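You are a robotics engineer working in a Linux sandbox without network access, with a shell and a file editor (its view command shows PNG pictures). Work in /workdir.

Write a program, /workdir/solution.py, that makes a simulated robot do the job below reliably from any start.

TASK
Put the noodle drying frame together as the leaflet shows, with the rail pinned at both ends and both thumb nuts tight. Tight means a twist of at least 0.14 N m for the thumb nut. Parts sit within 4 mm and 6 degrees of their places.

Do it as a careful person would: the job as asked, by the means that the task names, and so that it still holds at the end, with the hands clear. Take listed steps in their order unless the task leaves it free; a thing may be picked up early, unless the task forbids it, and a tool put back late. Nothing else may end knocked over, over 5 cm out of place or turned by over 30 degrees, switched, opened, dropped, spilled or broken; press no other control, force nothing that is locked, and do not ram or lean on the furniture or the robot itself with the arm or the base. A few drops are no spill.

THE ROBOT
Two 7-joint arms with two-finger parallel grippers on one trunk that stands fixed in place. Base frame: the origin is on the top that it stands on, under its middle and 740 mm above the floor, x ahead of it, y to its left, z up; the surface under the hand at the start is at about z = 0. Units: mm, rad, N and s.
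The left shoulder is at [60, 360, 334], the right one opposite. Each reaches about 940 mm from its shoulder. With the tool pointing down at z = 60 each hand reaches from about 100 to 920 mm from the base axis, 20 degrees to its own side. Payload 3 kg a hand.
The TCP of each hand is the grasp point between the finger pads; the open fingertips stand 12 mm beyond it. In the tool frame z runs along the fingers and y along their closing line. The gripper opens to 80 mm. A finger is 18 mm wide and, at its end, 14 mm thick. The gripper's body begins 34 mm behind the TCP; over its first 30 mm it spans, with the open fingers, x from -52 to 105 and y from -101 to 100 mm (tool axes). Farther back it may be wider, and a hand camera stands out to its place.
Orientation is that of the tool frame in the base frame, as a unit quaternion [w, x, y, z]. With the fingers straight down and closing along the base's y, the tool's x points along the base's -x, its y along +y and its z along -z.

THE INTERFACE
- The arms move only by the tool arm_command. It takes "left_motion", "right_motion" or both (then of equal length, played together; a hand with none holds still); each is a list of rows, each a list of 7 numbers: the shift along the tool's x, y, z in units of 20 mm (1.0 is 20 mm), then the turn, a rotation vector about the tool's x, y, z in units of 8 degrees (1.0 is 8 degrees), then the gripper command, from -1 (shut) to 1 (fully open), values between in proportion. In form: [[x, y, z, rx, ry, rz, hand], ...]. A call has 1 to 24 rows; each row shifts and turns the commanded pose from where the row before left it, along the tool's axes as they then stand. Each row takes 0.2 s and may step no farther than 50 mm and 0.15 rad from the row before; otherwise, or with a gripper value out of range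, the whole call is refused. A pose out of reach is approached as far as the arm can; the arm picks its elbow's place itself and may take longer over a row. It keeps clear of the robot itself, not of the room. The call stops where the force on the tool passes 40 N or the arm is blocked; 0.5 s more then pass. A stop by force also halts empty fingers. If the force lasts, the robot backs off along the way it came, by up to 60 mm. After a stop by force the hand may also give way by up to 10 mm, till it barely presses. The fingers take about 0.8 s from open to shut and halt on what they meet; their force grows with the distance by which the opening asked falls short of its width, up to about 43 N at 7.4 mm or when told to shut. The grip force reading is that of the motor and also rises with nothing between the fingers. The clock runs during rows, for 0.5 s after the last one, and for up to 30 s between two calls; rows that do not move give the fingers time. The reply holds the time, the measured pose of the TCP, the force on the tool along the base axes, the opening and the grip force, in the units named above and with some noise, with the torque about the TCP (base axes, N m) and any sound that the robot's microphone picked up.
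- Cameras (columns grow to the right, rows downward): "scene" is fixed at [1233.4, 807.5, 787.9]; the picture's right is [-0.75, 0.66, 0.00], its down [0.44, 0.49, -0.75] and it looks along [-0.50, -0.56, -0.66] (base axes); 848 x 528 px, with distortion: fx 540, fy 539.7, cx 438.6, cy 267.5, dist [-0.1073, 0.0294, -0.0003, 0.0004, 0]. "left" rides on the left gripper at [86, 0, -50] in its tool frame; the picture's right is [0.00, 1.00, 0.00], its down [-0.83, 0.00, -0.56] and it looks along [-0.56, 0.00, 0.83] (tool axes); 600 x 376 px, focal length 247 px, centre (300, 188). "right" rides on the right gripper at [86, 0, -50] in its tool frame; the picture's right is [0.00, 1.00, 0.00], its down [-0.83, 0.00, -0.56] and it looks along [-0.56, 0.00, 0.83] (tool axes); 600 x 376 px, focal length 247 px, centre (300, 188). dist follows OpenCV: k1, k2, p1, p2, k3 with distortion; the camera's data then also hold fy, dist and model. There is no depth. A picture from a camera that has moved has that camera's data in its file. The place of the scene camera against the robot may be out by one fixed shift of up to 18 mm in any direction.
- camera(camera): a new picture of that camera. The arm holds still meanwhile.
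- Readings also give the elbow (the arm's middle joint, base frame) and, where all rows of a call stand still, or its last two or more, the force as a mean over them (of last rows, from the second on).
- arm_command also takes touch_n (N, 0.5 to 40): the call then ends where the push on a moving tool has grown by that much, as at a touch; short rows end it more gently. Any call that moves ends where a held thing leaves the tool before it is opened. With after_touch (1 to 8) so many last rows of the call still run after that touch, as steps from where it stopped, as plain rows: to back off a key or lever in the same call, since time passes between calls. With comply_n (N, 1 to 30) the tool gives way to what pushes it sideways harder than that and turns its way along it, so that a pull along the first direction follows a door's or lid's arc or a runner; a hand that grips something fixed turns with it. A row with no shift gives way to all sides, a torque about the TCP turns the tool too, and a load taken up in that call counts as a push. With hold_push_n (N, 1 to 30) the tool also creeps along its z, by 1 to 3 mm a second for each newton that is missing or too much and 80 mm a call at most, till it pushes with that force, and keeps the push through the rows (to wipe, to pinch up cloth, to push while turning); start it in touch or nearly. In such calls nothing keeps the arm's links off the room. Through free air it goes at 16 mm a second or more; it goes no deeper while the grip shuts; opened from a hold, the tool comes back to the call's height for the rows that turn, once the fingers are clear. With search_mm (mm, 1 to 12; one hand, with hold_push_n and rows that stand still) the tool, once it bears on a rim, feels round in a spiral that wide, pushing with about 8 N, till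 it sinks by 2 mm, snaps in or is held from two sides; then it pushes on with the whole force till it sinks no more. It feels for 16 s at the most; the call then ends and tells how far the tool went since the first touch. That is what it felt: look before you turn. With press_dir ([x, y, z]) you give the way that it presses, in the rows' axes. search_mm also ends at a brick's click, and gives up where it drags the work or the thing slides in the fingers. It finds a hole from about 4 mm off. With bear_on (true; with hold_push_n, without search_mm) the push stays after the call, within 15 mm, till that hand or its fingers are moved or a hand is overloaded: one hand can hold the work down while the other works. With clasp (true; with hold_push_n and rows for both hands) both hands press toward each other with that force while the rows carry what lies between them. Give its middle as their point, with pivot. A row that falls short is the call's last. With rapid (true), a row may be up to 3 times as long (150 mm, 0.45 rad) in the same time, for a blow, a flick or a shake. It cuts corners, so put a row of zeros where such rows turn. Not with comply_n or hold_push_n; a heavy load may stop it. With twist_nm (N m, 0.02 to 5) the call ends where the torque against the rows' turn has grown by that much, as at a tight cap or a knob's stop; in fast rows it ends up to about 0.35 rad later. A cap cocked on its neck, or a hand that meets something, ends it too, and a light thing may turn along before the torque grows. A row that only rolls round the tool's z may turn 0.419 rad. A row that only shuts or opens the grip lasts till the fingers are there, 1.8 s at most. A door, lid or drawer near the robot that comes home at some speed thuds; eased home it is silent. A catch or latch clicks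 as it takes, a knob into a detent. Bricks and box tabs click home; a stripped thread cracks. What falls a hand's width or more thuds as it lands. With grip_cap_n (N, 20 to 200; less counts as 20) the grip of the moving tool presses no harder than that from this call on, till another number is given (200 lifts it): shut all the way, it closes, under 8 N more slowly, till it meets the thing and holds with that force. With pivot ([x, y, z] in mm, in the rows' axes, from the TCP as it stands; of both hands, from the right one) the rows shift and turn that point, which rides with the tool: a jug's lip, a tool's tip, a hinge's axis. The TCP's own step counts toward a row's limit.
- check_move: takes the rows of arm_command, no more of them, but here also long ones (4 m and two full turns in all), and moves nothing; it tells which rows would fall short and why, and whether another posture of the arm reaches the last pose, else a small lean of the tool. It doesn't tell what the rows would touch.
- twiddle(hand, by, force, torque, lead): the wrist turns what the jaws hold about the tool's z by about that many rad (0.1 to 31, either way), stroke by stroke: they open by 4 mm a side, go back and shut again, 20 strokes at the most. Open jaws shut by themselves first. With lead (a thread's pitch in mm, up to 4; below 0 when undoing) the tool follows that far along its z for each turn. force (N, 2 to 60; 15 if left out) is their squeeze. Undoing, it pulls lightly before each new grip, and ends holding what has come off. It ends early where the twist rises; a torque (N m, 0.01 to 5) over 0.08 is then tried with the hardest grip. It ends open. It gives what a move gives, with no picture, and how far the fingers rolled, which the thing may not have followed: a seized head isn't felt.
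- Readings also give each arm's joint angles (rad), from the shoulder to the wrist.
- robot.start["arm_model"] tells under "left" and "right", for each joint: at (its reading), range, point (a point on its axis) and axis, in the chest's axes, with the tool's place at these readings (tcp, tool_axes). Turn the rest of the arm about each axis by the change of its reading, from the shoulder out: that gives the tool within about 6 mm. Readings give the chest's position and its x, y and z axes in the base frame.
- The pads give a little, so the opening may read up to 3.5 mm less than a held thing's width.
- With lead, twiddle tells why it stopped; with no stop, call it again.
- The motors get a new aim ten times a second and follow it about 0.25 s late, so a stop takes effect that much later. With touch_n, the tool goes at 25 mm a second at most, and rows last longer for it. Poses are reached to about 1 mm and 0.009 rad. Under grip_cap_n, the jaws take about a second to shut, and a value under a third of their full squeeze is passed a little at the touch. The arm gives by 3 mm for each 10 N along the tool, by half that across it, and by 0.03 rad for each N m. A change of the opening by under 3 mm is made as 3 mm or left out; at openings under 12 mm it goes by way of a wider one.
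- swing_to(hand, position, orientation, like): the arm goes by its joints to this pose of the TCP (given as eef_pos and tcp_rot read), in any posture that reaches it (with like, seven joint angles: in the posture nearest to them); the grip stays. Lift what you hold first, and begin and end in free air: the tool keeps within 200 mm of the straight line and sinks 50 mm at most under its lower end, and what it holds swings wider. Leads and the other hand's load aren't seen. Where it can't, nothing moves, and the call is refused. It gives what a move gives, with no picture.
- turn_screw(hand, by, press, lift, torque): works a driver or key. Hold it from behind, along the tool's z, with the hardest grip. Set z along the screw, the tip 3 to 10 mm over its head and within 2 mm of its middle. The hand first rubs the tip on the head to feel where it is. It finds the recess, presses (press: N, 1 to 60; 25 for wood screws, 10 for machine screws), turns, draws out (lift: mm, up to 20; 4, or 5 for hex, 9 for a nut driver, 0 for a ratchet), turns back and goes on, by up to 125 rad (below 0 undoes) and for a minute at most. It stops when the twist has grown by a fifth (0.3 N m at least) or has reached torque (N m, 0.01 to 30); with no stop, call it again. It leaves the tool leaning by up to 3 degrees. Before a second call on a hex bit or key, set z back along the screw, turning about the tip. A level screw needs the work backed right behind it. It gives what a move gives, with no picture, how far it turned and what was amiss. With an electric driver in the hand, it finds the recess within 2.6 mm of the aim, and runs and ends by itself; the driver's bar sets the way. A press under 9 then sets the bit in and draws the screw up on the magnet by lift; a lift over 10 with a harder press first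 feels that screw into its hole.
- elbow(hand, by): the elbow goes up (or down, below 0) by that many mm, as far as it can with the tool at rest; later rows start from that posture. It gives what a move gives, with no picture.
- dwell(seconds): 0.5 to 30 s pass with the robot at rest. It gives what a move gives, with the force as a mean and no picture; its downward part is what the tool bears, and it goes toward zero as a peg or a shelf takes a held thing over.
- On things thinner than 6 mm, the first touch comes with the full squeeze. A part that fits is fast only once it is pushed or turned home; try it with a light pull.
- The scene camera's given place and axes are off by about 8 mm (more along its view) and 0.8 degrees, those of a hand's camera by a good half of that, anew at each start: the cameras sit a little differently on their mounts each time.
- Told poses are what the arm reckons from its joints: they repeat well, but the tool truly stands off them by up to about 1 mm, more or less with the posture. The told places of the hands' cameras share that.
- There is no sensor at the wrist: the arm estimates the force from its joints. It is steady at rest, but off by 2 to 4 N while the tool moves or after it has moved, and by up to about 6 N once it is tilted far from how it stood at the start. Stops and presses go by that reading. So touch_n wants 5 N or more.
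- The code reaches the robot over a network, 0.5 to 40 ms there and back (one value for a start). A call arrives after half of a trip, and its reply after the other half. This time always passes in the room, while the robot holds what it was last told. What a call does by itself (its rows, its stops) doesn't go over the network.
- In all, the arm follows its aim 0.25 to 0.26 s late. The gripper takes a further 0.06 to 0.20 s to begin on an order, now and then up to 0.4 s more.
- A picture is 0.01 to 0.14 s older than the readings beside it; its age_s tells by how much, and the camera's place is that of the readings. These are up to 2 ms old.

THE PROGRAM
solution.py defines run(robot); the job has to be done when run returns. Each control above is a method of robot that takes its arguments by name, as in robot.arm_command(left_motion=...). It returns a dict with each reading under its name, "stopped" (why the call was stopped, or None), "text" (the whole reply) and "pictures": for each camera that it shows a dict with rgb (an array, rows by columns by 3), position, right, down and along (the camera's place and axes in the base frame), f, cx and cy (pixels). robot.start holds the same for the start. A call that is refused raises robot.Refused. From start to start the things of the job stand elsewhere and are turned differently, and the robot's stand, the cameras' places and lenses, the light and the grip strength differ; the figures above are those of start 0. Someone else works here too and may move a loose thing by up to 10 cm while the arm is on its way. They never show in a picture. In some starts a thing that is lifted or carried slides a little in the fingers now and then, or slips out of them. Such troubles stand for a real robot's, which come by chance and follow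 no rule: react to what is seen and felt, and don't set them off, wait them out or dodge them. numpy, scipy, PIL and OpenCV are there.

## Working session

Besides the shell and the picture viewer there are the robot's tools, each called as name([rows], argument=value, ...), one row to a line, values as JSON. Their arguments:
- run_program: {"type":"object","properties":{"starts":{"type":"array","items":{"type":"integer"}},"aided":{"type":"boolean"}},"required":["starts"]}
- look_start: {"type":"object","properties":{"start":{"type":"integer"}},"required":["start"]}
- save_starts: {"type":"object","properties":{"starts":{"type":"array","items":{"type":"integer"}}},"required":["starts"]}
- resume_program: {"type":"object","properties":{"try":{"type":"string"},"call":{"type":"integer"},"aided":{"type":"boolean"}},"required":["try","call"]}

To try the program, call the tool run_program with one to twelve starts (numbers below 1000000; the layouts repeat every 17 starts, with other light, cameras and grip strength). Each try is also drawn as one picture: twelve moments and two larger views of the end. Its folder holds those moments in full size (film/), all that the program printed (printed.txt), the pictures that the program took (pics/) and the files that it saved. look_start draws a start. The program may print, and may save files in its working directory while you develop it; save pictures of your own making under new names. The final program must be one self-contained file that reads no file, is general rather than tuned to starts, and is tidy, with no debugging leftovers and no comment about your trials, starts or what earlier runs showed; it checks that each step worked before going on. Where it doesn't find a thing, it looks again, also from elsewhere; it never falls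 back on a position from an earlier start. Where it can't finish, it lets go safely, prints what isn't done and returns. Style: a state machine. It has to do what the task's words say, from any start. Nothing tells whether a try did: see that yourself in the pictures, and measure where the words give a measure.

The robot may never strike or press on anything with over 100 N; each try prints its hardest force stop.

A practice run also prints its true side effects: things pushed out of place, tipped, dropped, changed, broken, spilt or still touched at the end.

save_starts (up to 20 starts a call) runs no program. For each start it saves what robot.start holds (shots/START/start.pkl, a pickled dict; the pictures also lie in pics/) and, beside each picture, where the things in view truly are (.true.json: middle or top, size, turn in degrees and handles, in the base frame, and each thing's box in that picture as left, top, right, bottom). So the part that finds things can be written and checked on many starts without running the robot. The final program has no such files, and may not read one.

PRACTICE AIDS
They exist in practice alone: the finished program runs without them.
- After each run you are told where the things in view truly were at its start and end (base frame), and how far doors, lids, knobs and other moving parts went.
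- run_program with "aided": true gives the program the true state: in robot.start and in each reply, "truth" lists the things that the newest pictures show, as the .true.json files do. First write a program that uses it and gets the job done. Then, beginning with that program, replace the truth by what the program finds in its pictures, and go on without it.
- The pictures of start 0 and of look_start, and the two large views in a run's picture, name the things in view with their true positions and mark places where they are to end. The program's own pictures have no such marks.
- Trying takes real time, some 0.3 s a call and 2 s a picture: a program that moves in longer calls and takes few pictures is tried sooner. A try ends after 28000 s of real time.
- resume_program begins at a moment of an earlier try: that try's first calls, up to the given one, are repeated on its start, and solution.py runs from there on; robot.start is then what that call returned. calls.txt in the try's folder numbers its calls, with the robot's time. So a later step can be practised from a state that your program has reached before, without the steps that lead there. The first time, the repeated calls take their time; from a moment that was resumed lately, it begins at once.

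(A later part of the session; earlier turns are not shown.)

```bash
cd /workdir && wc -l src/* && cat src/i_joining.py
```

```text
   179 src/a_geometry.py
   271 src/b_shapes.py
   230 src/c_fitting.py
   277 src/d_finding.py
   241 src/e_arm.py
   118 src/f_hands.py
   283 src/g_cell.py
   436 src/h_picking.py
   486 src/i_joining.py
   147 src/j_job.py
  2668 total
# ----------------------------------------------------------------------------
# Putting parts into the frame
# ----------------------------------------------------------------------------

# Leeway of the plank on the table and of each part in its place; only views of the whole frame move a rod along
PLAY = {
    "plank": (1.5, 1.5, 0.7, 0.05, 0.05, 0.4),
    "upright": (0.4, 0.4, 0.4, 1, 1, 1),
    "rail": (1.5, 0.8, 0.5, 1, 0.3, 0.3),
    "pin": (0.5, 0.5, 0.5, 1, 1, 0.1),
    "arm": (0.4, 0.4, 0.4, 1, 1, 1.2),
    "nut": (0.3, 0.3, 1, 0.5, 0.5, 0.1),
    "rod": (0.01, 1.5, 1, 0.1, 0.4, 0.5),
}

# How far the parts that have more leeway than a fit takes up may have shifted between two looks
SLACK = {"plank": (24, 24, 0, 0, 0, 6), "upright": (0, 0, 0, 1.5, 2, 0), "rail": (5, 0, 0, 0, 0, 0),
         "arm": (0, 0, 0, 0, 0, 6)}

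# Heights over the seat at which the part is looked at (hover), starts to go in (depth) and
# stops (end); peek: how far it is held aside at first to show its place; corner: the corner
# that goes in first, leaning by lean degrees, dip deep and aside by lead, before it is slid
# home and set straight
ENTRIES = {
    "upright": handling(hover=41, depth=TENON, end=0, peek=5, corner=(8, 15, -TENON), lean=11, dip=1.7, lead=-1.3),
    "arm": handling(hover=50, depth=20, end=0, peek=45, corner=(8.5, 10.5, 0), lean=11, dip=1.8, lead=1.3),
    "pin": handling(hover=42, depth=30, end=0, peek=20, corner=None),
    "nut": handling(hover=27, depth=15, end=6, peek=0, corner=None),
    "rod": handling(hover=34, depth=10, end=0, peek=0, corner=None),
}
PIVOTING = (0.7, 0.3, 0.7, 0.25, 1.5, 0.25)                     # leeway of the rail or a pin in the fingers
NUDGES = ((0, 0), (0, 0), (0, -1), (0, 1), (1, 0), (-1, 0))     # aims of one try after another
ARM_PLAY = 2.8           # how far an arm turns on its tenon, either way
PITCH = 1.0              # of the studs' thread
TIGHT = 0.22             # N m, the twist that the nuts are tightened with
ASTRAY = 2.4             # how far from its place a part is set right
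AWKWARD = 3.5            # cost of a plan that is worth avoiding
RAIL_SHORT = 22.0        # how far short of its place the rail's first stroke ends


class Slot:
    """A place in the frame: on which other place's part it sits, and where."""

    def __init__(self, kind, host, offset):
        self.kind, self.host, self.offset, self.part = kind, host, offset, None
        self.settled = False        # the part needs no more sliding or turning
        self.corrections = 0

    def seat(self):
        return self.host.part.world() @ self.offset

    def goal(self):
        """Where the part is to be taken: a pin takes the rail along to the middle,
        and an arm that is on its upright turns that square."""
        if self.kind == "arm" and self.part:
            return self.host.seat() @ self.offset
        return self.seat() @ shift(-self.host.error()[0] if self.kind == "pin" else 0, 0, 0)

    def fill(self, part, offset=pose()):
        self.part = part
        part.attach(self.host.part, self.offset @ offset)

    def error(self):
        """How far the part stands from its place; a rod's height, which pictures overstate, counts by half."""
        return (inverse(self.offset) @ self.part.local)[:3, 3] * (1, 1, 0.5 if self.kind == "rod" else 1)


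def frame_slots(plank):
    """The places in the leaflet's order."""
    base = SimpleNamespace(part=plank)
    uprights = [Slot("upright", base, shift(side * POST_X, 0, PLANK_TOP)) for side in both(1)]
    rail = Slot("rail", base, shift(0, 0, PLANK_TOP + WINDOW))
    height = PLANK_TOP + SHOULDER + NOTCH_FLOOR + ROD_RADIUS
    return (uprights + [rail] + [Slot("pin", rail, shift(side * PIN_X, 0, 8)) for side in both(1)]
            + [Slot("arm", host, shift(0, 0, SHOULDER)) for host in uprights]
            + [Slot("nut", host, shift(0, 0, SHOULDER + ARM_TOP)) for host in uprights]
            + [Slot("rod", base, shift(0, y, height)) for y in NOTCHES])


def with_riders(place, part):
    return [part] + [other for other in place.parts if other.rides_on(part)]


def measure_frame(place, views, hand=None, wider=None):
    """Fits the frame as far as it is built, and what the hand holds, to the views."""
    plank, frame = place.plank, with_riders(place, place.plank)
    for part in frame:
        if part.kind in ("rail", "rod"):
            part.anchor = part.anchor @ shift((inverse(part.anchor) @ part.local)[0, 3], 0, 0)
    free = {part: PLAY[part.kind] for part in frame}
    if hand and hand.load:
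        free[hand.load] = IN_HAND
    free.update(wider or {})
    parts = list(free)
    free.update(onlookers(views, hand))
    plank.local = levelled(plank.local)

    def poses():
        return {node: (node.local, node.anchor) for node in free}

    def restore(saved):
        for node in free:
            node.local, node.anchor = saved[node]

    before = poses()
    result = fit(views, parts, free, place.parts)
    for part in (part for part in frame if part.kind in SLACK):
        group, fitted, enough = with_riders(place, part), poses(), 0.95 if part.kind == "rail" else 0.82
        if result.under(enough, part) or result.under(enough, *group):
            search(views, part, place.parts, SLACK[part.kind])
            if np.allclose(part.local, fitted[part][0]):
                continue
            if part.kind == "rail":
                part.anchor = part.local
            second = fit(views, parts, free, place.parts)
            if second.amount(*parts) > result.amount(*parts) + 1 + 0.04 * result.expected(*group):
                print('SHIFTED',part.kind,six(fitted[part][0]),six(part.local),round(result.amount(*parts)),round(second.amount(*parts)),file=LOG)
                result = second
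            else:
                restore(fitted)
    if result.under(0.5, *frame):
        print('LOST FRAME',shares(result),file=LOG)
        restore(before)
        raise Trouble("the frame is not where it was")
    return result


def entry_paths(kind):
    """The ways in, as poses of the part relative to its seat: from where it is looked
    at, over the rim, and on till it sits."""
    e, paths = ENTRIES[kind], []
    for sx, sy in itertools.product(both(1), both(1)) if e.corner else ((1, 1), (-1, 1)):
        start = [shift(-sx * e.peek, 0, e.hover), shift(0, 0, e.hover)]
        if not e.corner:
            paths.append(start + [shift(0, 0, e.depth + rise) for rise in (3, -4, -7)] + [shift(0, 0, e.end)])
            continue

        def leaning(share, aside, height):
            lean = pose(spin(np.radians(e.lean * share) * np.array([-sy, sx, 0])))
            return shift(sx * aside, sy * aside, e.depth + height) @ about(np.multiply(e.corner, (sx, sy, 1)), lean)

        home = -np.sign(e.lead)
        paths.append(start + [leaning(1, e.lead, 4), leaning(1, e.lead, -e.dip), leaning(1, home * 1.3, -e.dip),
                              leaning(0.5, home * 1.3, -e.dip - 1), leaning(0, home * 1.2, -e.dip - 3),
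                              leaning(0, home, -e.dip - 7), shift(sx * home * 0.7, sy * home * 0.7, 0)])
    return paths


def paths_to(slot):
    if slot.kind == "rail":
        stroke = np.linspace(-RAIL_END - POST_X - 45, -RAIL_SHORT, 8)
        return [[slot.seat() @ S @ shift(x, 0, 0) for x in stroke] for S in END_FOR_END]
    return [[slot.goal() @ T for T in path] for path in entry_paths(slot.kind)]


def foresee(place, kind):
    """The workplace as it will be when a kind of part is due, and that kind's slots."""
    future, slots = copy.copy(place), frame_slots(place.plank)
    earlier = list(itertools.takewhile(lambda slot: slot.kind != kind, slots))
    for slot in earlier:
        slot.fill(Part(slot.kind, pose()))
    future.parts = [p for p in place.parts if all(p.kind != s.kind for s in earlier)] + [s.part for s in earlier]
    return future, [slot for slot in slots if slot.kind == kind]


def pairings(place, slots):
    """Shares loose parts out among slots: (part, slot, plan), without a plan where it is out of reach."""
    parts = place.loose(slots[0].kind)
    plans = [[plan_pick(place, part, paths_to(slot)) for slot in slots] for part in parts]
    costs = np.reshape([[plan.cost if plan else 30.0 for plan in row] for row in plans], (len(parts), len(slots)))
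    return [(parts[i], slots[j], plans[i][j]) for i, j in zip(*linear_sum_assignment(costs))]


def plan_clearing(place, parts):
    """A way to move aside another part that lies close to these, else to push them apart."""
    wanted = Boxes.joined([part.shape.hull.moved(part.local) for part in parts])
    gaps = {part: part.shape.hull.moved(part.local).gaps(wanted, 60).min()
            for part in place.loose() if part not in parts and part.kind != "block"}
    close = sorted((part for part in gaps if gaps[part] < 60), key=gaps.get)
    return plan_move(place, close) or plan_shove(place, parts, close)


def plan_fetching(place):
    """A way to move out, before the frame is in the way, a part that would be hard to reach."""
    for kind in ("nut", "pin", "arm", "rail"):
        future, slots = foresee(place, kind)
        for part, slot, direct in pairings(future, slots):
            cost = direct.cost if direct else np.inf
            hemmed_in = kind == "nut" and part.shape.hull.moved(part.local).gaps(place.site(), 130).min() < 130
            if part in place.moved or (cost < AWKWARD and not hemmed_in):
                continue
            print('FETCH',kind,cost,hemmed_in,file=LOG)
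            plan = plan_relay(place, part, paths_to(slot), future, max(cost - 1, AWKWARD - 1))
            if not plan and not direct and not can_be_gripped(future, part):
                plan = plan_move(place, [part]) or plan_clearing(place, [part])
            if plan:
                return plan
    return None


def plan_step(place, slots):
    """The way to fill one of the slots, the harder of two first, else to make that possible."""
    kind = slots[0].kind
    for first in range(0, len(slots), 2):
        ready = [(plan, slot) for _, slot, plan in pairings(place, slots[first:first + 2]) if plan]
        if ready:
            return (min if len(slots) > 2 else max)(ready, key=lambda pair: pair[0].cost)
    for slot, part in itertools.product(slots[:2], place.loose(kind)):
        plan = plan_relay(place, part, paths_to(slot))
        if plan:
            return plan, None
    plan = plan_move(place, place.loose(kind)) or plan_clearing(place, place.loose(kind))
    if not plan:
        place.felt = Boxes()
        raise Trouble(f"no {kind} can be taken to its place")
    return plan, None


def lower_into(place, hand, slot):
    """Brings the held part to its slot and sets it in from above. The other hand watches
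    a pin, whose head hides its tip from the hand's own camera, and any second try."""
    part, entry = hand.load, ENTRIES[slot.kind]
    path = entry_paths(slot.kind)[bring(place, hand, paths_to(slot))]
    planned, foot = part.local, part.shape.edges[:, 2].min()

    def tools(poses, aside=pose()):
        return [slot.goal() @ T @ aside @ inverse(part.local) for T in poses]

    def height():
        return (inverse(slot.seat()) @ hand.pose @ part.local)[2, 3]

    for attempt, nudge in enumerate(NUDGES):
        if (attempt or slot.kind == "pin") and place.other(hand).parked:
            spots = np.array([carry(slot.goal() @ T, foot * Z) for T in (path[0], path[2])])
            place.watch(hand, spots, tools(path) + [tools(path)[-1] @ shift(0, 0, -RETREAT)])
        views = place.close_views()
        if not check_grip(place, hand, views) or apart(planned, part.local)[1] > 12:
            raise Trouble(f"the {part.kind} does not sit in the fingers as it should")
        result = measure_frame(place, views, hand, {part: PIVOTING} if slot.kind == "pin" else None)
        if result.under(0.4, *with_riders(place, slot.host.part)):
            raise Trouble(f"the place of the {part.kind} is not where it should be")
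        off_centre = (inverse(slot.goal()) @ slot.seat())[0, 3]
        aside = shift(*nudge, 0) @ about(10 * Z, pose(spin(-off_centre / (SHANK + 10) * Y)))
        print('  aim inhand',six(part.local),'host',six(slot.host.part.local),file=LOG)
        if hand.glide(*tools(path[1:3], aside), step=10, rest=1):
            hand.glide(tools(path)[0], step=10)
            raise Trouble(f"the {part.kind} does not get to its place")
        print('  over',(inverse(slot.seat()) @ hand.pose @ part.local)[:3,3].round(1),hand.force,file=LOG)
        stopped = hand.glide(*tools(path[3:-2], aside), *tools(path[-2:-1]), step=1.6, touch_n=12)
        print('entered',slot.kind,bool(stopped),(inverse(slot.seat()) @ hand.pose @ part.local)[:3,3].round(1),hand.force,file=LOG)
        if not stopped and height() < path[-2][2, 3] + 1.5:
            hand.glide(shift(0, 0, -0.8) @ tools(path)[-1], step=4, touch_n=10)
            print('home',(inverse(slot.seat()) @ hand.pose @ part.local)[:3,3].round(1),hand.force,file=LOG)
            if height() < entry.end + 2.5:
                return
        hand.glide(shift(0, 0, entry.hover - height()) @ hand.aim, tools(path)[0], step=8)
        hand.aim = hand.pose        # a stop under load leaves the commanded pose unknown
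    raise Trouble(f"the {slot.kind} does not go in")


def leave_in(place, hand, slot, part, height=0.0):
    """Lets go of a part that is in its slot, so high over the seat, and checks that it sits there."""
    if slot.kind == "pin":
        slot.host.fill(slot.host.part)
    slot.fill(part, shift(0, 0, height))
    slot.settled = slot.kind != "nut"
    let_go(hand, 5 if slot.kind == "rod" else 10)
    hand.open()
    views = place.close_views() + [place.picture("scene")]
    result = measure_frame(place, views, hand, {part: np.add(PLAY[part.kind], (0, 0, 2, 0, 0, 0))})
    print('seated',part.kind,six(inverse(slot.offset)@part.local),'host',six(slot.host.part.local),file=LOG)
    if result.under(0.5, part) or length(slot.error() - height * Z) > 4.5:
        raise Trouble(f"the {part.kind} does not sit in its place")


def reach_for(place, slot):
    """Takes a hand to over a part that is in the frame, from where it can take it to its goal."""
    part, plans = slot.part, []
    for plan in pick_options(place, part, HANDLING[slot.kind].seated):
        end = slot.goal() @ plan.grip
        route = [part.world() @ plan.grip, end, end @ shift(0, 0, -RETREAT)]
        plan.cost += best_route(plan.hand.arm, [route], plan.width + 5, place.obstacles([part]), plan.joints)[0]
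        plans += [plan] if np.isfinite(plan.cost) else []
    if not plans:
        raise NoRoom(f"no hand can get at the {slot.kind} in the frame")
    plan = min(plans, key=lambda plan: plan.cost)
    approach(place, plan)
    if measure_frame(place, [place.picture(plan.hand.name), place.picture("scene")], plan.hand).under(0.5, part):
        raise Trouble(f"the {slot.kind} is not where it was")
    print('REACH',slot.kind,plan.hand.name,round(plan.cost,2),slot.error(),six(plan.grip),file=LOG)
    return plan


def set_right(place, slot):
    """Takes hold of a part that is in the frame and moves it to its place. A rod is lifted for that,
    or it would drag the arms round; an arm is turned through its play, which squares its upright."""
    plan, part = reach_for(place, slot), slot.part
    print('  yaws before',[(t[0][-3:],t[1][1],t[2]['yaw']) for t in truths(place.robot,'plank','upright','arm','nut')],file=LOG)
    take_hold(place, plan)
    grip, way = inverse(part.world()) @ plan.hand.aim, []
    if slot.kind == "rod":
        way = [shift(0, 0, ENTRIES["rod"].depth) @ T for T in (part.world(), slot.goal())]
    elif slot.kind == "arm":
        way = [slot.goal() @ turn(Z, angle) for angle in (ARM_PLAY, ARM_PLAY, -ARM_PLAY, -ARM_PLAY)]
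        slot.host.fill(slot.host.part)
    plan.hand.glide(*[T @ grip for T in way + [slot.goal()]], step=4, touch_n=20, rest=1)
    leave_in(place, plan.hand, slot, part)
    print('  yaws after',[(t[0][-3:],t[1][1],t[2]['yaw']) for t in truths(place.robot,'plank','upright','arm','nut')],file=LOG)


def tighten(place, slot):
    """Turns a nut that is on its stud down till the twist has twice risen to what is asked."""
    plan, nut, stops = reach_for(place, slot), slot.part, 0
    hand = plan.hand
    descend(place, plan)
    for _ in range(10):
        reply = hand.call("twiddle", hand=hand.name, by=4 * np.pi, lead=PITCH, torque=TIGHT)
        hand.aim, hand.opening = hand.pose, hand.gap
        if hand.gap < plan.width - 5:
            raise Trouble("the fingers have lost the nut")
        rolled = reply.get("fingers rolled", 0.0)
        slot.fill(nut, shift(0, 0, max(0, slot.error()[2] - PITCH * rolled / (2 * np.pi))))
        measure_frame(place, [place.picture("scene"), place.picture(hand.name)], hand)
        print('  screwed',rolled,slot.error(),[t[1] for t in truths(place.robot,'nut')],file=LOG)
        stops = stops + 1 if "twist" in (reply["stopped"] or "") and (not stops or rolled < 1) else 0
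        if stops >= 2 and slot.error()[2] < 1.5:
            slot.settled = True
            hand.glide(shift(0, 0, RETREAT) @ hand.aim, step=12)
            return
        upright = aligned(hand.aim[:3, 2], -Z) @ hand.aim
        hand.glide(pose(upright[:3, :3], (nut.world() @ plan.grip)[:3, 3]), step=3, rest=1)
    raise Trouble("the nut does not get tight")


def thread_rail(place, hand, slot):
    """Slides the held rail through both windows while the other hand watches."""
    part, watcher = hand.load, place.other(hand)
    way = END_FOR_END[bring(place, hand, paths_to(slot))]

    def watch_from_far_end():
        line = slot.seat() @ way
        place.unseen = part.shape.hull.moved(line)
        place.aim_camera(watcher, line[:3, 3], [slanted(heading(-line[:3, 0]) + aside, slant)
                                                for aside in (-55, -35, 35, 55) for slant in (75, 60)], 300)
        place.unseen = Boxes()

    def watch_from_side(face):
        line = slot.seat() @ way
        place.watch(hand, carry(line, [(face - 6, 0, z) for z in both(10)]),
                    [shift(x * line[:3, 0]) @ hand.aim for x in (0, 25, 50)])

    def rail_at(x=None):
        """The point of the rail's axis that is so far along its place, else its tip."""
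        rail = inverse(slot.seat() @ way) @ hand.pose @ part.local
        return carry(rail, (RAIL_END if x is None else x - rail[0, 3]) * X)

    def look():
        views = place.close_views() + [place.picture("scene")]
        check_grip(place, hand, views)
        measure_frame(place, views, hand, {part: PIVOTING})
        part.anchor = part.local
        print('  look tip',rail_at(),'w1',rail_at(-POST_X)[1:],'inhand',six(part.local),'plank',six(place.plank.local),file=LOG)

    def move_tip(*tip):
        """Once the rail is well through the first window, it is steered about that."""
        bearing = np.r_[-POST_X, np.clip(rail_at(-POST_X)[1:], -2, 2)]
        rail = shift(tip) @ aligned(X, tip - bearing if tip[0] > 0 else X) @ shift(-RAIL_END, 0, 0)
        return hand.glide(slot.seat() @ way @ rail @ inverse(part.local), step=8, rest=1)

    def slides_to(*tip):
        """Moves the tip on; tells whether the frame stayed where it was."""
        before = place.plank.local
        stopped = move_tip(*tip)
        look()
        return not stopped and length((place.plank.local - before)[:2, 3]) < 2.5

    def lined_up(face, goal):
        """Brings the tip up to a window till it arrives at the goal; tells where it was aimed for that."""
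        aim = goal
        for _ in range(4):
            slides_to(face - 20, *aim)
            slides_to(face - 6, *aim)
            miss = rail_at()[1:] - goal
            if length(miss) < 0.9:
                break
            aim = aim - 0.7 * miss
        return aim

    def passes(face):
        for attempt, nudge in enumerate(NUDGES):
            if attempt == 1:
                move_tip(face - 20, 0, 0)
                watch_from_side(face)
            if slides_to(face + 11, *lined_up(face, 1.5 * np.array(nudge))):
                if attempt and face < 0:
                    watch_from_far_end()
                return True
        return False

    watch_from_far_end()
    try:
        look()
        if not (passes(-POST_X - 8) and all(slides_to(x, 0, 0) or slides_to(x + 5, 0, 0) for x in (-70, -20, 35))
                and passes(POST_X - 8)):
            raise Trouble("the rail does not go through the windows")
    except Trouble:
        move_tip(-POST_X - 45, 0, 0)
        raise
    move_tip(RAIL_END - RAIL_SHORT, 0, 0)
    slot.fill(part, way @ shift(-RAIL_SHORT, 0, 0) @ way)
    slot.settled = False
    let_go(hand, 14)


# ----------------------------------------------------------------------------
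# Checking the frame
# ----------------------------------------------------------------------------

def look_at_frame(place):
    """Pictures of the frame from over both of its ends and from the scene camera."""
    frame, views = place.plank.local, []
    for side in both(1):
        outward = side * frame[:3, 0]
        directions = [slanted(heading(-outward) + aside, slant) for aside in (-40, 0, 40) for slant in (25, 40)]
        for hand in sorted(place.hands.values(), key=lambda h: (h.parked, -h.side * outward[1])):
            with contextlib.suppress(NoRoom):
                place.park(place.other(hand))
                views.append(place.view_of(hand, carry(frame, (side * 40, 0, 170)), directions, 300))
                break
    return views + [place.picture("scene")]


def locate_frame(place, views):
    """Finds the plank, with all that is on it, also where it has been moved."""
    plank, before, frame = place.plank, place.plank.local, with_riders(place, place.plank)

    def share():
        return fit(views, frame, {plank: FLAT}, place.parts).share(*frame)

    trials = [(share(), plank.local)]
    if trials[0][0] < 0.7:
        others = [part for part in place.parts if part not in frame]
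        seen = [T for view in views for _, T in guesses(view, plank.shape, pose(), around(before, 150), others, 2)]
        for T in [before] + seen:
            plank.local = T if T[:3, 0] @ before[:3, 0] > 0 else T @ turn(Z, 180)
            search(views, plank, place.parts, (30, 30, 0, 0, 0, 5))
            trials.append((share(), plank.local))
        print('LOCATE',six(before),[(round(t[0],2),six(t[1])[[0,1,5]].tolist()) for t in trials],file=LOG)
    score, plank.local = max(trials, key=lambda trial: trial[0])
    if score < 0.5:
        plank.local = before
        raise Trouble("the plank is not in view")


def inspect_frame(place, slots):
    """Measures the frame afresh. Empties the slots that have lost their parts, and fills
    those in which a missing part turns out to be."""
    height = max(corners(p.shape.hull.moved(p.world()))[..., 2].max() for p in with_riders(place, place.plank))
    room = Boxes.spanning((both(210), both(160), (0, height))).moved(place.plank.local)
    place.unseen = Boxes.joined([slab(50), room])
    views = look_at_frame(place)
    place.unseen = Boxes()
    locate_frame(place, views)
    for slot in slots:
        if slot.part and slot.kind in ("rod", "rail"):
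            search(views, slot.part, place.parts, (45, 0, 0, 0, 0, 0))
    result = measure_frame(place, views, wider={p: (2, *PLAY["rod"][1:]) for p in place.built() if p.kind == "rod"})
    place.check_loose(views)
    print('  skew',[round(six(inverse(place.plank.local)@s.part.world())[5],2) for s in slots if s.part and s.kind in ('upright','arm')],file=LOG)
    for slot in reversed(slots):
        if slot.part and len(with_riders(place, slot.part)) == 1:
            colour, shown = colour_fit(views, slot.part, place.parts)
            print('  inspect',slot.kind,six(inverse(slot.offset)@slot.part.local),round(result.share(slot.part),2),round(result.amount(slot.part)),np.round([colour,shown],2),file=LOG)
            if shown > 0.3 and (colour < 0.25 or result.under(0.25 / colour, slot.part)):
                place.forget(slot.part)
                slot.part = None
    for slot in slots:
        if not slot.part and slot.host.part and place.missing(slot.kind):
            part = Part(slot.kind, slot.offset, slot.host.part)
            along, up = 45 * (slot.kind in ("rod", "rail")), 7 * (slot.kind == "nut")
            search(views, part, place.parts, (along, 0, up, 0, 0, 0))
            if merit(views, part, place.parts, PLAY[slot.kind]) > 0.75:
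                print('FOUND IN SLOT',slot.kind,file=LOG)
                slot.fill(part, inverse(slot.offset) @ part.local)
                slot.settled = slot.kind != "nut"
                place.parts.append(part)
```

```bash
cd /workdir && cat src/j_job.py && cat go.sh
```

```text
# ----------------------------------------------------------------------------
# The job as a state machine: each state does one step and returns the next state
# ----------------------------------------------------------------------------

class Job:
    PATIENCE = 8        # troubles in a row after which the job is given up
    STEPS = 400         # and states in all

    def __init__(self, robot):
        self.robot, self.place = robot, Workplace(robot)
        self.slots, self.slot, self.plan = [], None, None
        self.troubles, self.inspected = 0, False

    def run(self, state):
        for _ in range(self.STEPS):
            try:
                print('STATE',state.__name__,file=LOG)
                state = state()
            except (Trouble, self.robot.Refused) as trouble:
                print(f"Trouble: {trouble}.")
                print('TROUBLE',trouble,file=LOG)
                self.troubles += 1
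                state = self.recover if self.troubles <= self.PATIENCE else None
            if not state:
                break
        self.finish()

    def holder(self):
        return next((hand for hand in self.place.hands.values() if hand.load), None)

    def survey(self):
        self.place.survey(self.troubles)
        self.slots, self.troubles = frame_slots(self.place.plank), 0
        return self.choose

    def choose(self):
        """Decides what is to be done next."""
        place, empty = self.place, [slot for slot in self.slots if not slot.part]
        if self.holder():
            return self.join if self.slot in empty and self.troubles < 2 else self.put_aside
        if place.last_seen is not None or any(place.missing(slot.kind) for slot in empty):
            place.seek()
        self.slot = next((slot for slot in self.slots if slot.part and not slot.settled), None)
        if self.slot:
            return self.settle
        if not empty:
            return None if self.inspected else self.inspect
        self.plan = empty == self.slots and len(place.moved) < 10 and plan_fetching(place)
        if not self.plan:
            self.plan, self.slot = plan_step(place, [slot for slot in empty if slot.kind == empty[0].kind])
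        print('PLAN',self.plan.part.kind,self.plan.hand.name,round(self.plan.cost,2),self.plan.part.local[:3,3],self.plan.grip is not None and six(self.plan.grip),self.plan.rest is not None and self.plan.rest[:3,3],'cpu',round(_time.process_time(),1),file=LOG)
        return self.push if self.plan.grip is None else self.pick

    def push(self):
        shove(self.place, self.plan)
        return self.choose

    def pick(self):
        pick_up(self.place, self.plan)
        return self.join if self.slot else self.relay

    def relay(self):
        set_down(self.place, self.holder(), [self.plan.rest])
        return self.choose

    def put_aside(self):
        if self.holder():
            put_aside(self.place, self.holder())
        return self.choose

    def join(self):
        place, hand, slot = self.place, self.holder(), self.slot
        self.inspected = False
        place.park(place.other(hand))
        check_grip(place, hand, [place.picture(hand.name)])
        if slot.kind == "rail":
            thread_rail(place, hand, slot)
        else:
            lower_into(place, hand, slot)
            leave_in(place, hand, slot, hand.load, ENTRIES[slot.kind].end)
        self.troubles = 0
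        return self.choose

    def settle(self):
        """Tightens a nut, which leaves the arm under it askew, or sets another part right."""
        self.inspected = False
        if self.slot.kind == "nut":
            tighten(self.place, self.slot)
            next(slot for slot in self.slots if slot.kind == "arm" and slot.host is self.slot.host).settled = False
        else:
            self.slot.settled = True
            self.slot.corrections += 1
            set_right(self.place, self.slot)
        self.troubles = 0
        return self.choose

    def check_hands(self):
        """Gives up what has slipped out of the fingers, and opens them where they are shut on something else."""
        self.place.read(self.robot.dwell(seconds=1))
        for hand in self.place.hands.values():
            if hand.load and hand.gap < 3:
                self.place.forget(hand.load)
                hand.load = None
            elif hand.load:
                hand.held_width = min(hand.held_width, hand.gap + 3)
            elif hand.opening == 0 and hand.gap > 3:
                hand.set_fingers(hand.gap + 8)

    def recover(self):
        """Frees the hands after a trouble; then all is looked at afresh."""
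        self.check_hands()
        if not self.slots:
            return self.survey
        self.place.unseen = Boxes()
        for hand in self.place.hands.values():
            if not hand.load and not hand.parked:
                self.place.back_off(hand)
        return self.inspect

    def inspect(self):
        """Looks the frame over and marks what has to be set right."""
        inspect_frame(self.place, self.slots)
        for slot in self.slots:
            if slot.part and length(slot.error()) > ASTRAY and HANDLING[slot.kind].seated and slot.corrections < 4:
                print('ASTRAY',slot.kind,slot.error(),file=LOG)
                slot.settled = False
        self.inspected = True
        return self.choose

    def finish(self):
        """Puts down what is still held, clears the hands away and tells how far the job is done."""
        parking = [functools.partial(self.place.park, hand) for hand in self.place.hands.values()]
        for step in [self.check_hands, self.put_aside, *parking, self.put_aside, *parking]:
            try:
                step()
            except (Trouble, self.robot.Refused) as trouble:
                print(f"Trouble: {trouble}.")
        undone = [slot.kind for slot in self.slots if not (slot.part and slot.settled and length(slot.error()) < 4)]
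        if undone or not self.slots:
            print("Not done:", ", ".join(undone) or "all of it")
        else:
            print("The frame is together." if self.inspected else "Not done: the last check of the frame")


def run(robot):
    job = Job(robot)
    job.run(job.survey)
#!/bin/bash
# go.sh STOP [ck.pkl] [PATIENCE]
cd /workdir; echo "STOP=$1; Job.PATIENCE=${3:-2}" > /tmp/stop.py; python3 build.py xj.py /tmp/stop.py ${2#-}
```

```bash
cd /workdir && cat src/g_cell.py src/f_hands.py
```

```text
# ----------------------------------------------------------------------------
# The workplace: what stands where, looking at it and moving among it
# ----------------------------------------------------------------------------

KIT = {"block": 1, "upright": 2, "rail": 1, "arm": 2, "rod": 6, "pin": 2, "nut": 2}
REACH = ((-60, 980), (-850, 1000))   # the part of the table that is searched
HOVER = 45.0                         # height over a thing at which the hand stands by
RETREAT = 40.0                       # how far the hand draws back from a thing
TABLE = Boxes.spanning(((-900, 1600), both(1600), (-200, 0)))
BEHIND = Boxes.spanning(((-900, 120), both(190), (0, 1100)), ((-900, -60), both(1600), (0, 220)))


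def slab(height):
    """Stands for all things on the table up to a height, till they are found."""
    return Boxes.spanning(((170, 1600), both(1600), (0, height)))


def bare_table(views, parts=()):
    """Which points of a fine grid over the table are bare but for the parts, and the table's extent."""
    points = ground(REACH, 4)
    bare = np.any([sample(colour_map(view, "table"), view.project(points)) > 0.5 for view in views], axis=0)
    bare = cv2.medianBlur(bare.astype(np.uint8), 3)
    for box in (box for part in parts for box in corners(part.shape.hull.grown(10).moved(part.local))):
        cv2.fillConvexPoly(bare, cv2.convexHull(((box - points[0, 0])[:, :2] / 4).astype(np.int32)), 1)
    _, labels, sizes, _ = cv2.connectedComponentsWithStats(cv2.morphologyEx(bare, cv2.MORPH_OPEN, np.ones((5, 5))))
    if len(sizes) < 2:
        raise Trouble("the table is not in view")
    top = points[labels == 1 + sizes[1:, cv2.CC_STAT_AREA].argmax(), :2]
    return bare > 0, np.percentile(top, (0.5, 99.5), axis=0).T


def slanted(azimuth, slant):
    """A direction that is slanted from straight down toward an azimuth."""
    return carry(tool_turn(azimuth, slant), Z)


class Workplace:
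    def __init__(self, robot):
        self.robot = robot
        self.hands = {name: Hand(robot, name, self.read) for name in HANDS}
        self.scene_mount = Node(camera_pose(robot.start["pictures"]["scene"]))
        self.table_colours = {}
        self.parts, self.plank = [], None
        self.moved = []                     # the parts that have been put down elsewhere
        self.last_seen = None               # where a thing was that has gone missing
        self.unseen = slab(270)
        self.felt = Boxes()                 # where the fingers have met something unknown
        self.bare_table = self.table_top = None

    def read(self, reply):
        for hand in self.hands.values():
            hand.read(reply)

    def other(self, hand):
        return next(h for h in self.hands.values() if h is not hand)

    def tools(self):
        return {name: Node(hand.pose) for name, hand in self.hands.items()}

    def loose(self, kind=None):
        return [p for p in self.parts if p.parent is None and p.kind in KIT and kind in (None, p.kind)]

    def built(self):
        return [p for p in self.parts if isinstance(p.parent, Part)]

    def site(self):
        """The room that the finished frame takes up."""
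        return Boxes.spanning((both(RAIL_END), both(108), (0, 236))).moved(self.plank.local)

    def missing(self, kind):
        return KIT[kind] - sum(p.kind == kind for p in self.parts)

    # -- moving about

    def obstacles(self, ignoring=()):
        """Everything that stands still: the table, the back of the robot and what is not held.
        A rod that lies in its notches counts as being in their middle, and may be brushed."""
        standing = [p.shape.hull.moved(p.parent.world() @ p.anchor).grown(-1.5) if p.kind == "rod" and p.parent
                    else p.shape.hull.moved(p.world())
                    for p in self.parts if p not in ignoring and not isinstance(p.parent, str)]
        return Boxes.joined([TABLE, BEHIND, self.unseen, self.felt] + standing)

    def obstacles_for(self, hand):
        other = self.other(hand)
        return Boxes.joined([self.obstacles(), other.bulk().grown(8), other.arm.base])

    def travel(self, hand, joints, target):
        """Takes an arm through free air to a posture; what it holds is kept over the table."""
        hand.parked = False
        over = self.table_top + (70, -70) if hand.load else None
        for _ in range(8):
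            path = hand.arm.path(hand.joints, joints, hand.hand_bulk(), self.obstacles_for(hand), over)
            if path is None:
                break
            if hand.follow(path, target):
                return
        raise NoRoom(f"no clear way for the {hand.name} arm")

    def go_to_best(self, hand, targets, costs, margin=20):
        """Takes the tool to the cheapest of the poses that leave it this much room, and opens empty fingers."""
        targets, obstacles = np.array(targets), self.obstacles_for(hand)
        room = hand.arm.hand_bulk(OPEN, hand.load_bulk()).moved(targets).gaps(obstacles, margin + 15).min(1)
        costs = np.where(room >= margin, np.array(costs) + (margin + 15 - room) / 30, np.inf)
        order = [k for k in np.argsort(costs) if np.isfinite(costs[k])]
        for first in range(0, len(order), 48):
            batch = order[first:first + 48]
            strain, joints = hand.arm.postures(targets[batch, None], obstacles, hand.joints, 8)
            best = np.argmin(strain + costs[batch])
            if np.isfinite(strain[best]):
                self.travel(hand, joints[best, 0], targets[batch[best]])
                if not hand.load:
                    hand.open()
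                return
        raise NoRoom(f"no room for the {hand.name} hand")

    def back_off(self, hand):
        """Draws a hand back or up, whichever gives it more room, if it needs any."""
        targets = np.array([hand.aim, hand.aim @ shift(0, 0, -RETREAT), shift(0, 0, RETREAT) @ hand.aim])
        room = hand.hand_bulk().moved(targets).gaps(self.obstacles_for(hand), 60).min(1)
        hand.glide(targets[room.argmax()], step=12, touch_n=20, rest=1)

    def park(self, hand):
        if not hand.parked:
            targets = [shift(330, hand.side * 720, 380) @ tool_turn(yaw, 0) for yaw in range(0, 360, 45)]
            self.go_to_best(hand, targets, np.zeros(len(targets)))
            hand.parked = True

    # -- looking

    def picture(self, camera):
        picture = self.robot.camera(camera=camera)["pictures"][camera]
        mount, bulk = self.scene_mount, []
        for name, hand in self.hands.items():
            if name == camera:
                hand.pose, mount = camera_pose(picture) @ inverse(hand.told_mount), hand.mount
            else:
                bulk += [hand.arm.link_bulk(hand.joints).grown(-6), hand.arm.palm.moved(hand.pose), hand.arm.base]
            bulk.append(fingers(hand.gap).grown(1.5).moved(hand.pose))
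        view = View(picture, mount, self.tools(), Boxes.joined(bulk))
        colour = table_colour(view)
        if colour is not None:
            self.table_colours[camera] = colour
        view.table_colour = self.table_colours.get(camera, next(iter(self.table_colours.values()), np.zeros(3)))
        return view

    def aim_camera(self, hand, point, directions, distance, cost=lambda tool: 0.0):
        """Has a hand's camera look at a point along one of the directions."""
        targets = [shift(point) @ aligned(-Z, direction) @ turn(Z, roll) @ DOWN @ shift(0, 0, -distance)
                   @ inverse(hand.mount.local) for direction in directions for roll in range(0, 360, 30)]
        self.go_to_best(hand, targets, [cost(tool) for tool in targets])

    def view_of(self, hand, *aim):
        self.aim_camera(hand, *aim)
        return self.picture(hand.name)

    def view_from_above(self, hand, point, distance):
        directions = [-Z] + [slanted(azimuth, slant) for slant in (20, 40) for azimuth in range(0, 360, 45)]
        return self.view_of(hand, point, directions, distance,
                            lambda tool: angle_between((tool @ hand.mount.local)[:3, 2], -Z) / 10)

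    def close_views(self):
        """Pictures from the hands that are at the work."""
        return [self.picture(name) for name, hand in self.hands.items() if not hand.parked]

    def watch(self, hand, points, tools):
        """Has the other hand look at points from the side, if it can keep clear of these poses of the hand."""
        watcher, middle = self.other(hand), points.mean(0)
        screens = Boxes.joined([hand.bulk()] + [p.shape.solid.moved(p.world()) for p in self.built()])

        def cost(tool):
            eye = (tool @ watcher.mount.local)[:3, 3]
            return 8 * screens.hide(points, eye).mean() + 3 * (1 - abs(unit(eye - middle) @ hand.pose[:3, 1]))

        self.unseen = Boxes.joined([hand.hand_bulk().moved(tool) for tool in tools])
        with contextlib.suppress(NoRoom):
            self.aim_camera(watcher, middle, [slanted(azimuth, slant) for azimuth in range(0, 360, 20)
                                              for slant in (50, 70)], 210, cost)
        self.unseen = Boxes()

    def overview(self, attempt):
        """Pictures of the whole table from high up, from other places at each attempt."""
        for hand in self.hands.values():
            hand.glide(shift(0, 0, max(0, 380 - hand.pose[2, 3])) @ hand.pose, step=45)
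        for hand in self.hands.values():
            self.park(hand)
        views = [self.picture("scene")]
        middle = (bare_table(views)[1][0, 1] - 295) * X + carry(turn(Z, 140 * attempt), 70 * X) * (attempt > 0)
        for hand in self.hands.values():
            self.park(self.other(hand))
            views += [self.view_from_above(hand, middle + hand.side * y * Y, 430) for y in (170, 500)]
        return views

    def views_round(self, point):
        """Three close pictures of a point from each hand, with the hand turned differently."""
        views, directions = [], [slanted(azimuth, 28) for azimuth in range(0, 360, 45)]
        for hand in reversed(self.hands.values()):
            self.park(self.other(hand))
            turns = [hand.pose]
            for _ in range(3):
                views.append(self.view_of(hand, point, directions, 270,
                                          lambda tool: sum(max(0, 80 - apart(tool, t)[1]) for t in turns) / 15))
                turns.append(hand.pose)
        return views

    def survey(self, attempt):
        """Looks the table over, corrects the cameras and finds the things."""
        self.parts, self.unseen = [], slab(270)
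        self.scene_mount.local = camera_pose(self.robot.start["pictures"]["scene"])
        for hand in self.hands.values():
            hand.mount.local = hand.told_mount
        wide = self.overview(attempt)
        leaflet = find_leaflet(wide)
        planks = [p for view in wide[1:] for p in find("plank", [view], [], REACH, 1, RESTS["plank"], ROUGH)]
        if not (leaflet and planks):
            raise Trouble("the plank and the leaflet are not both in view")
        plank = Part("plank", levelled(max(planks, key=lambda p: p.score).local))
        self.parts, self.unseen = [leaflet], slab(60)
        views = wide + self.views_round(plank.local[:3, 3])
        agreeing = calibrate(views, plank, [leaflet])
        if wide[0] not in agreeing or any(sum(v.mount is h.mount for v in agreeing) < 3 for h in self.hands.values()):
            raise Trouble("the cameras do not agree about the plank")
        fit(views, [leaflet], {leaflet: FLAT}, [plank], (10, 6, 3, 1.5))
        self.parts, self.plank = [leaflet, plank], plank
        for kind in KIT:
            self.parts += find(kind, wide, self.parts, REACH, KIT[kind], RESTS[kind][:2 if kind == "pin" else 1])
        things = self.parts[1:]
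        result = fit(views, things, {**dict.fromkeys(things, FLAT), **camera_leeway(views)}, self.parts)
        print('SURVEY',len(agreeing),shares(result),len(things),file=LOG)
        if result.share(plank) < 0.85:
            raise Trouble("the plank has not stayed where it was")
        self.bare_table, self.table_top = bare_table(wide, [p for p in self.loose() if p.kind != "rod"])
        self.unseen = Boxes()

    def still_there(self, views, part):
        """Whether a loose thing lies where it did; close views follow it if it has crept."""
        close, before = [view for view in views if view.mount.parent], part.local
        if part.kind == "rail" and rolled_over(close, part, self.parts):
            return False
        if colour_fit(close, part, self.parts)[1] < 0.45:
            colour, shown = colour_fit(views, part, self.parts)
            return shown < 0.6 or colour > 0.15
        if merit(views, part, self.parts, (2, 2, 0.3, 0.1, 0.1, 1.5)) > 0.5:
            part.local = before
            return True
        part.local = before
        search(views, part, self.parts, (7, 7, 0, 0, 0, 3))
        print('LOOSE',part.kind,six(before),six(part.local),file=LOG)
        return merit(views, part, self.parts, FLAT) > CONVINCING

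    def check_loose(self, views, near=None):
        """Forgets the loose things that the views show to be gone, and tells which they are."""
        gone = [part for part in self.loose() if (near is None or length((part.local[:3, 3] - near)[:2]) < 330)
                and not self.still_there(views, part)]
        for part in gone:
            print('GONE',part.kind,six(part.local),file=LOG)
            self.forget(part)
        return gone

    def forget(self, part):
        self.last_seen = part.world(self.tools())[:3, 3]
        self.parts.remove(part)

    def seek(self):
        """Looks for the missing things, from over where one was last seen and then from elsewhere."""
        spots = [(750, 170), (600, -170), (600, 500), (600, -500), (350, 500), (350, -500), (750, -100)]
        if self.last_seen is not None:
            x, y, _ = self.last_seen
            spots = [(x, y), (x - 130, y - 130), (x - 130, y + 130)] + spots
        self.unseen = slab(60)
        for x, y in spots:
            hand, views = self.hands["left" if y > 0 else "right"], []
            for aside in both(60):
                with contextlib.suppress(NoRoom):
                    self.park(self.other(hand))
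                    views.append(self.view_from_above(hand, (min(x, 800), y + aside, 0), 330))
            views.append(self.picture("scene"))
            self.check_loose(views)
            for kind in filter(self.missing, KIT):
                self.parts += find(kind, views, self.parts, REACH, self.missing(kind))
            print('SEEK',x,y,[(p.kind,six(p.local).tolist(),round(p.score,2)) for p in self.parts[-2:] if hasattr(p,'score')],list(filter(self.missing, KIT)),file=LOG)
            if not any(self.missing(kind) for kind in KIT if kind != "block"):
                break
        self.unseen, self.last_seen = Boxes(), None
# ----------------------------------------------------------------------------
# The hands: readings and moves
# ----------------------------------------------------------------------------

LEG = np.array([0.4, 0.4, 0.5, 0.5, 0.55, 0.55, 0.85])     # rad: longer swings stray from their planned way


class Trouble(Exception):
    """A step did not work out."""


class NoRoom(Trouble):
    """An arm has no way to where it is wanted."""


def tool_turn(yaw, tilt):
    """The tool pointing down, tilted about its closing line and turned about the
    vertical. With a tilt above 0 the camera swings down and looks flatter."""
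    return turn(Z, yaw) @ turn(Y, -tilt) @ DOWN


def between(waypoints, step, degrees):
    """Poses that lead through the waypoints by steps no larger than these."""
    poses = [waypoints[0]]
    for a, b in zip(waypoints, waypoints[1:]):
        distance, angle = apart(a, b)
        count = max(1, int(np.ceil(max(distance / step, angle / degrees))))
        poses += [blend(a, b, (k + 1) / count) for k in range(count)]
    return poses


class Hand:
    def __init__(self, robot, name, report):
        self.robot, self.name, self.report = robot, name, report
        self.arm = Arm(robot.start, name)
        self.slim_arm = Arm(robot.start, name, link_room=1.5, palm_room=0.7)
        self.read(robot.start)
        self.aim = self.pose                # the commanded pose
        self.opening = self.gap             # the commanded opening
        self.told_mount = inverse(self.pose) @ camera_pose(robot.start["pictures"][name])
        self.mount = Node(self.told_mount, name)
        self.side = 1 if name == "left" else -1
        self.load, self.held_width, self.parked = None, 0.0, False

    def read(self, reply):
        def reading(key):
            return np.array(reply[f"{self.name}_{key}"], float)

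        self.pose = pose(Rotation.from_quat(np.roll(reading("tcp_rot"), -1)).as_matrix(), reading("eef_pos"))
        self.joints, self.force, self.moment = reading("joint angles"), reading("ft_force"), reading("moment")
        self.gap = float(np.clip(reading("finger_gap"), 0, OPEN))

    def call(self, control, **arguments):
        reply = getattr(self.robot, control)(**arguments)
        self.report(reply)
        distance, angle = apart(self.aim, self.pose)
        if reply["stopped"] or distance > 6 or angle > 3:
            self.aim = self.pose
        if self.load and self.gap < self.held_width - 6.5:
            raise Trouble(f"the {self.load.kind} has slipped out of the fingers")
        return reply

    def load_bulk(self):
        return self.load.shape.hull.moved(self.load.local) if self.load else Boxes()

    def hand_bulk(self):
        return self.arm.hand_bulk(self.gap, self.load_bulk())

    def bulk(self):
        return self.arm.bulk(self.joints, self.hand_bulk())

    def glide(self, *targets, step=30.0, rest=0, **options):
        """Straight moves of the tool through the targets; tells why they stopped, if they did."""
        poses = between([self.aim, *targets], step, min(step / 5 + 1, 7.5))
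        poses += poses[-1:] * rest
        for first in range(0, len(poses) - 1, 24):
            chunk = poses[first:first + 25]
            moves = [inverse(a) @ b for a, b in zip(chunk, chunk[1:])]
            rows = [np.r_[m[:3, 3] / 20, np.degrees(spin_of(m)) / 8, self.opening / 40 - 1].tolist() for m in moves]
            self.aim = chunk[-1]
            stopped = self.call("arm_command", **{f"{self.name}_motion": rows}, **options)["stopped"]
            if stopped or self.aim is not chunk[-1]:
                return stopped or "the arm fell short"
        return None

    def set_fingers(self, opening):
        self.opening = float(np.clip(opening, 0, OPEN))
        self.glide(self.aim, rest=1)

    def open(self):
        if self.opening < OPEN - 1:
            self.set_fingers(OPEN)

    def swing(self, joints, target=None):
        """One short move by the joints, made in halves where it is refused."""
        before, self.aim = self.aim, self.arm.forward(joints) if target is None else target
        orientation = np.roll(Rotation.from_matrix(self.aim[:3, :3]).as_quat(), 1)
        try:
            stopped = self.call("swing_to", hand=self.name, position=self.aim[:3, 3].tolist(),
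                                orientation=orientation.tolist(), like=np.asarray(joints).tolist())["stopped"]
        except self.robot.Refused as refusal:
            self.aim = before
            if np.abs(joints - self.joints).max() < 0.15:
                raise Trouble(f"the {self.name} arm would not swing: {refusal}") from None
            self.swing((self.joints + joints) / 2)
            return self.swing(joints, target)
        if stopped:
            raise Trouble(f"the {self.name} arm did not get there: {stopped}")

    def follow(self, path, target):
        """Swings through joint waypoints to a pose; gives up where the arm takes another posture."""
        legs = [q for a, b in zip(path, path[1:]) for q in np.linspace(a, b, int(max(abs(b - a) / LEG)) + 2)[1:]]
        for joints in legs[:-1]:
            self.swing(joints)
            if np.abs(self.joints - joints).max() > 0.15:
                return False
        self.swing(legs[-1], target)
        return np.abs(self.joints - legs[-1]).max() < 0.4
```

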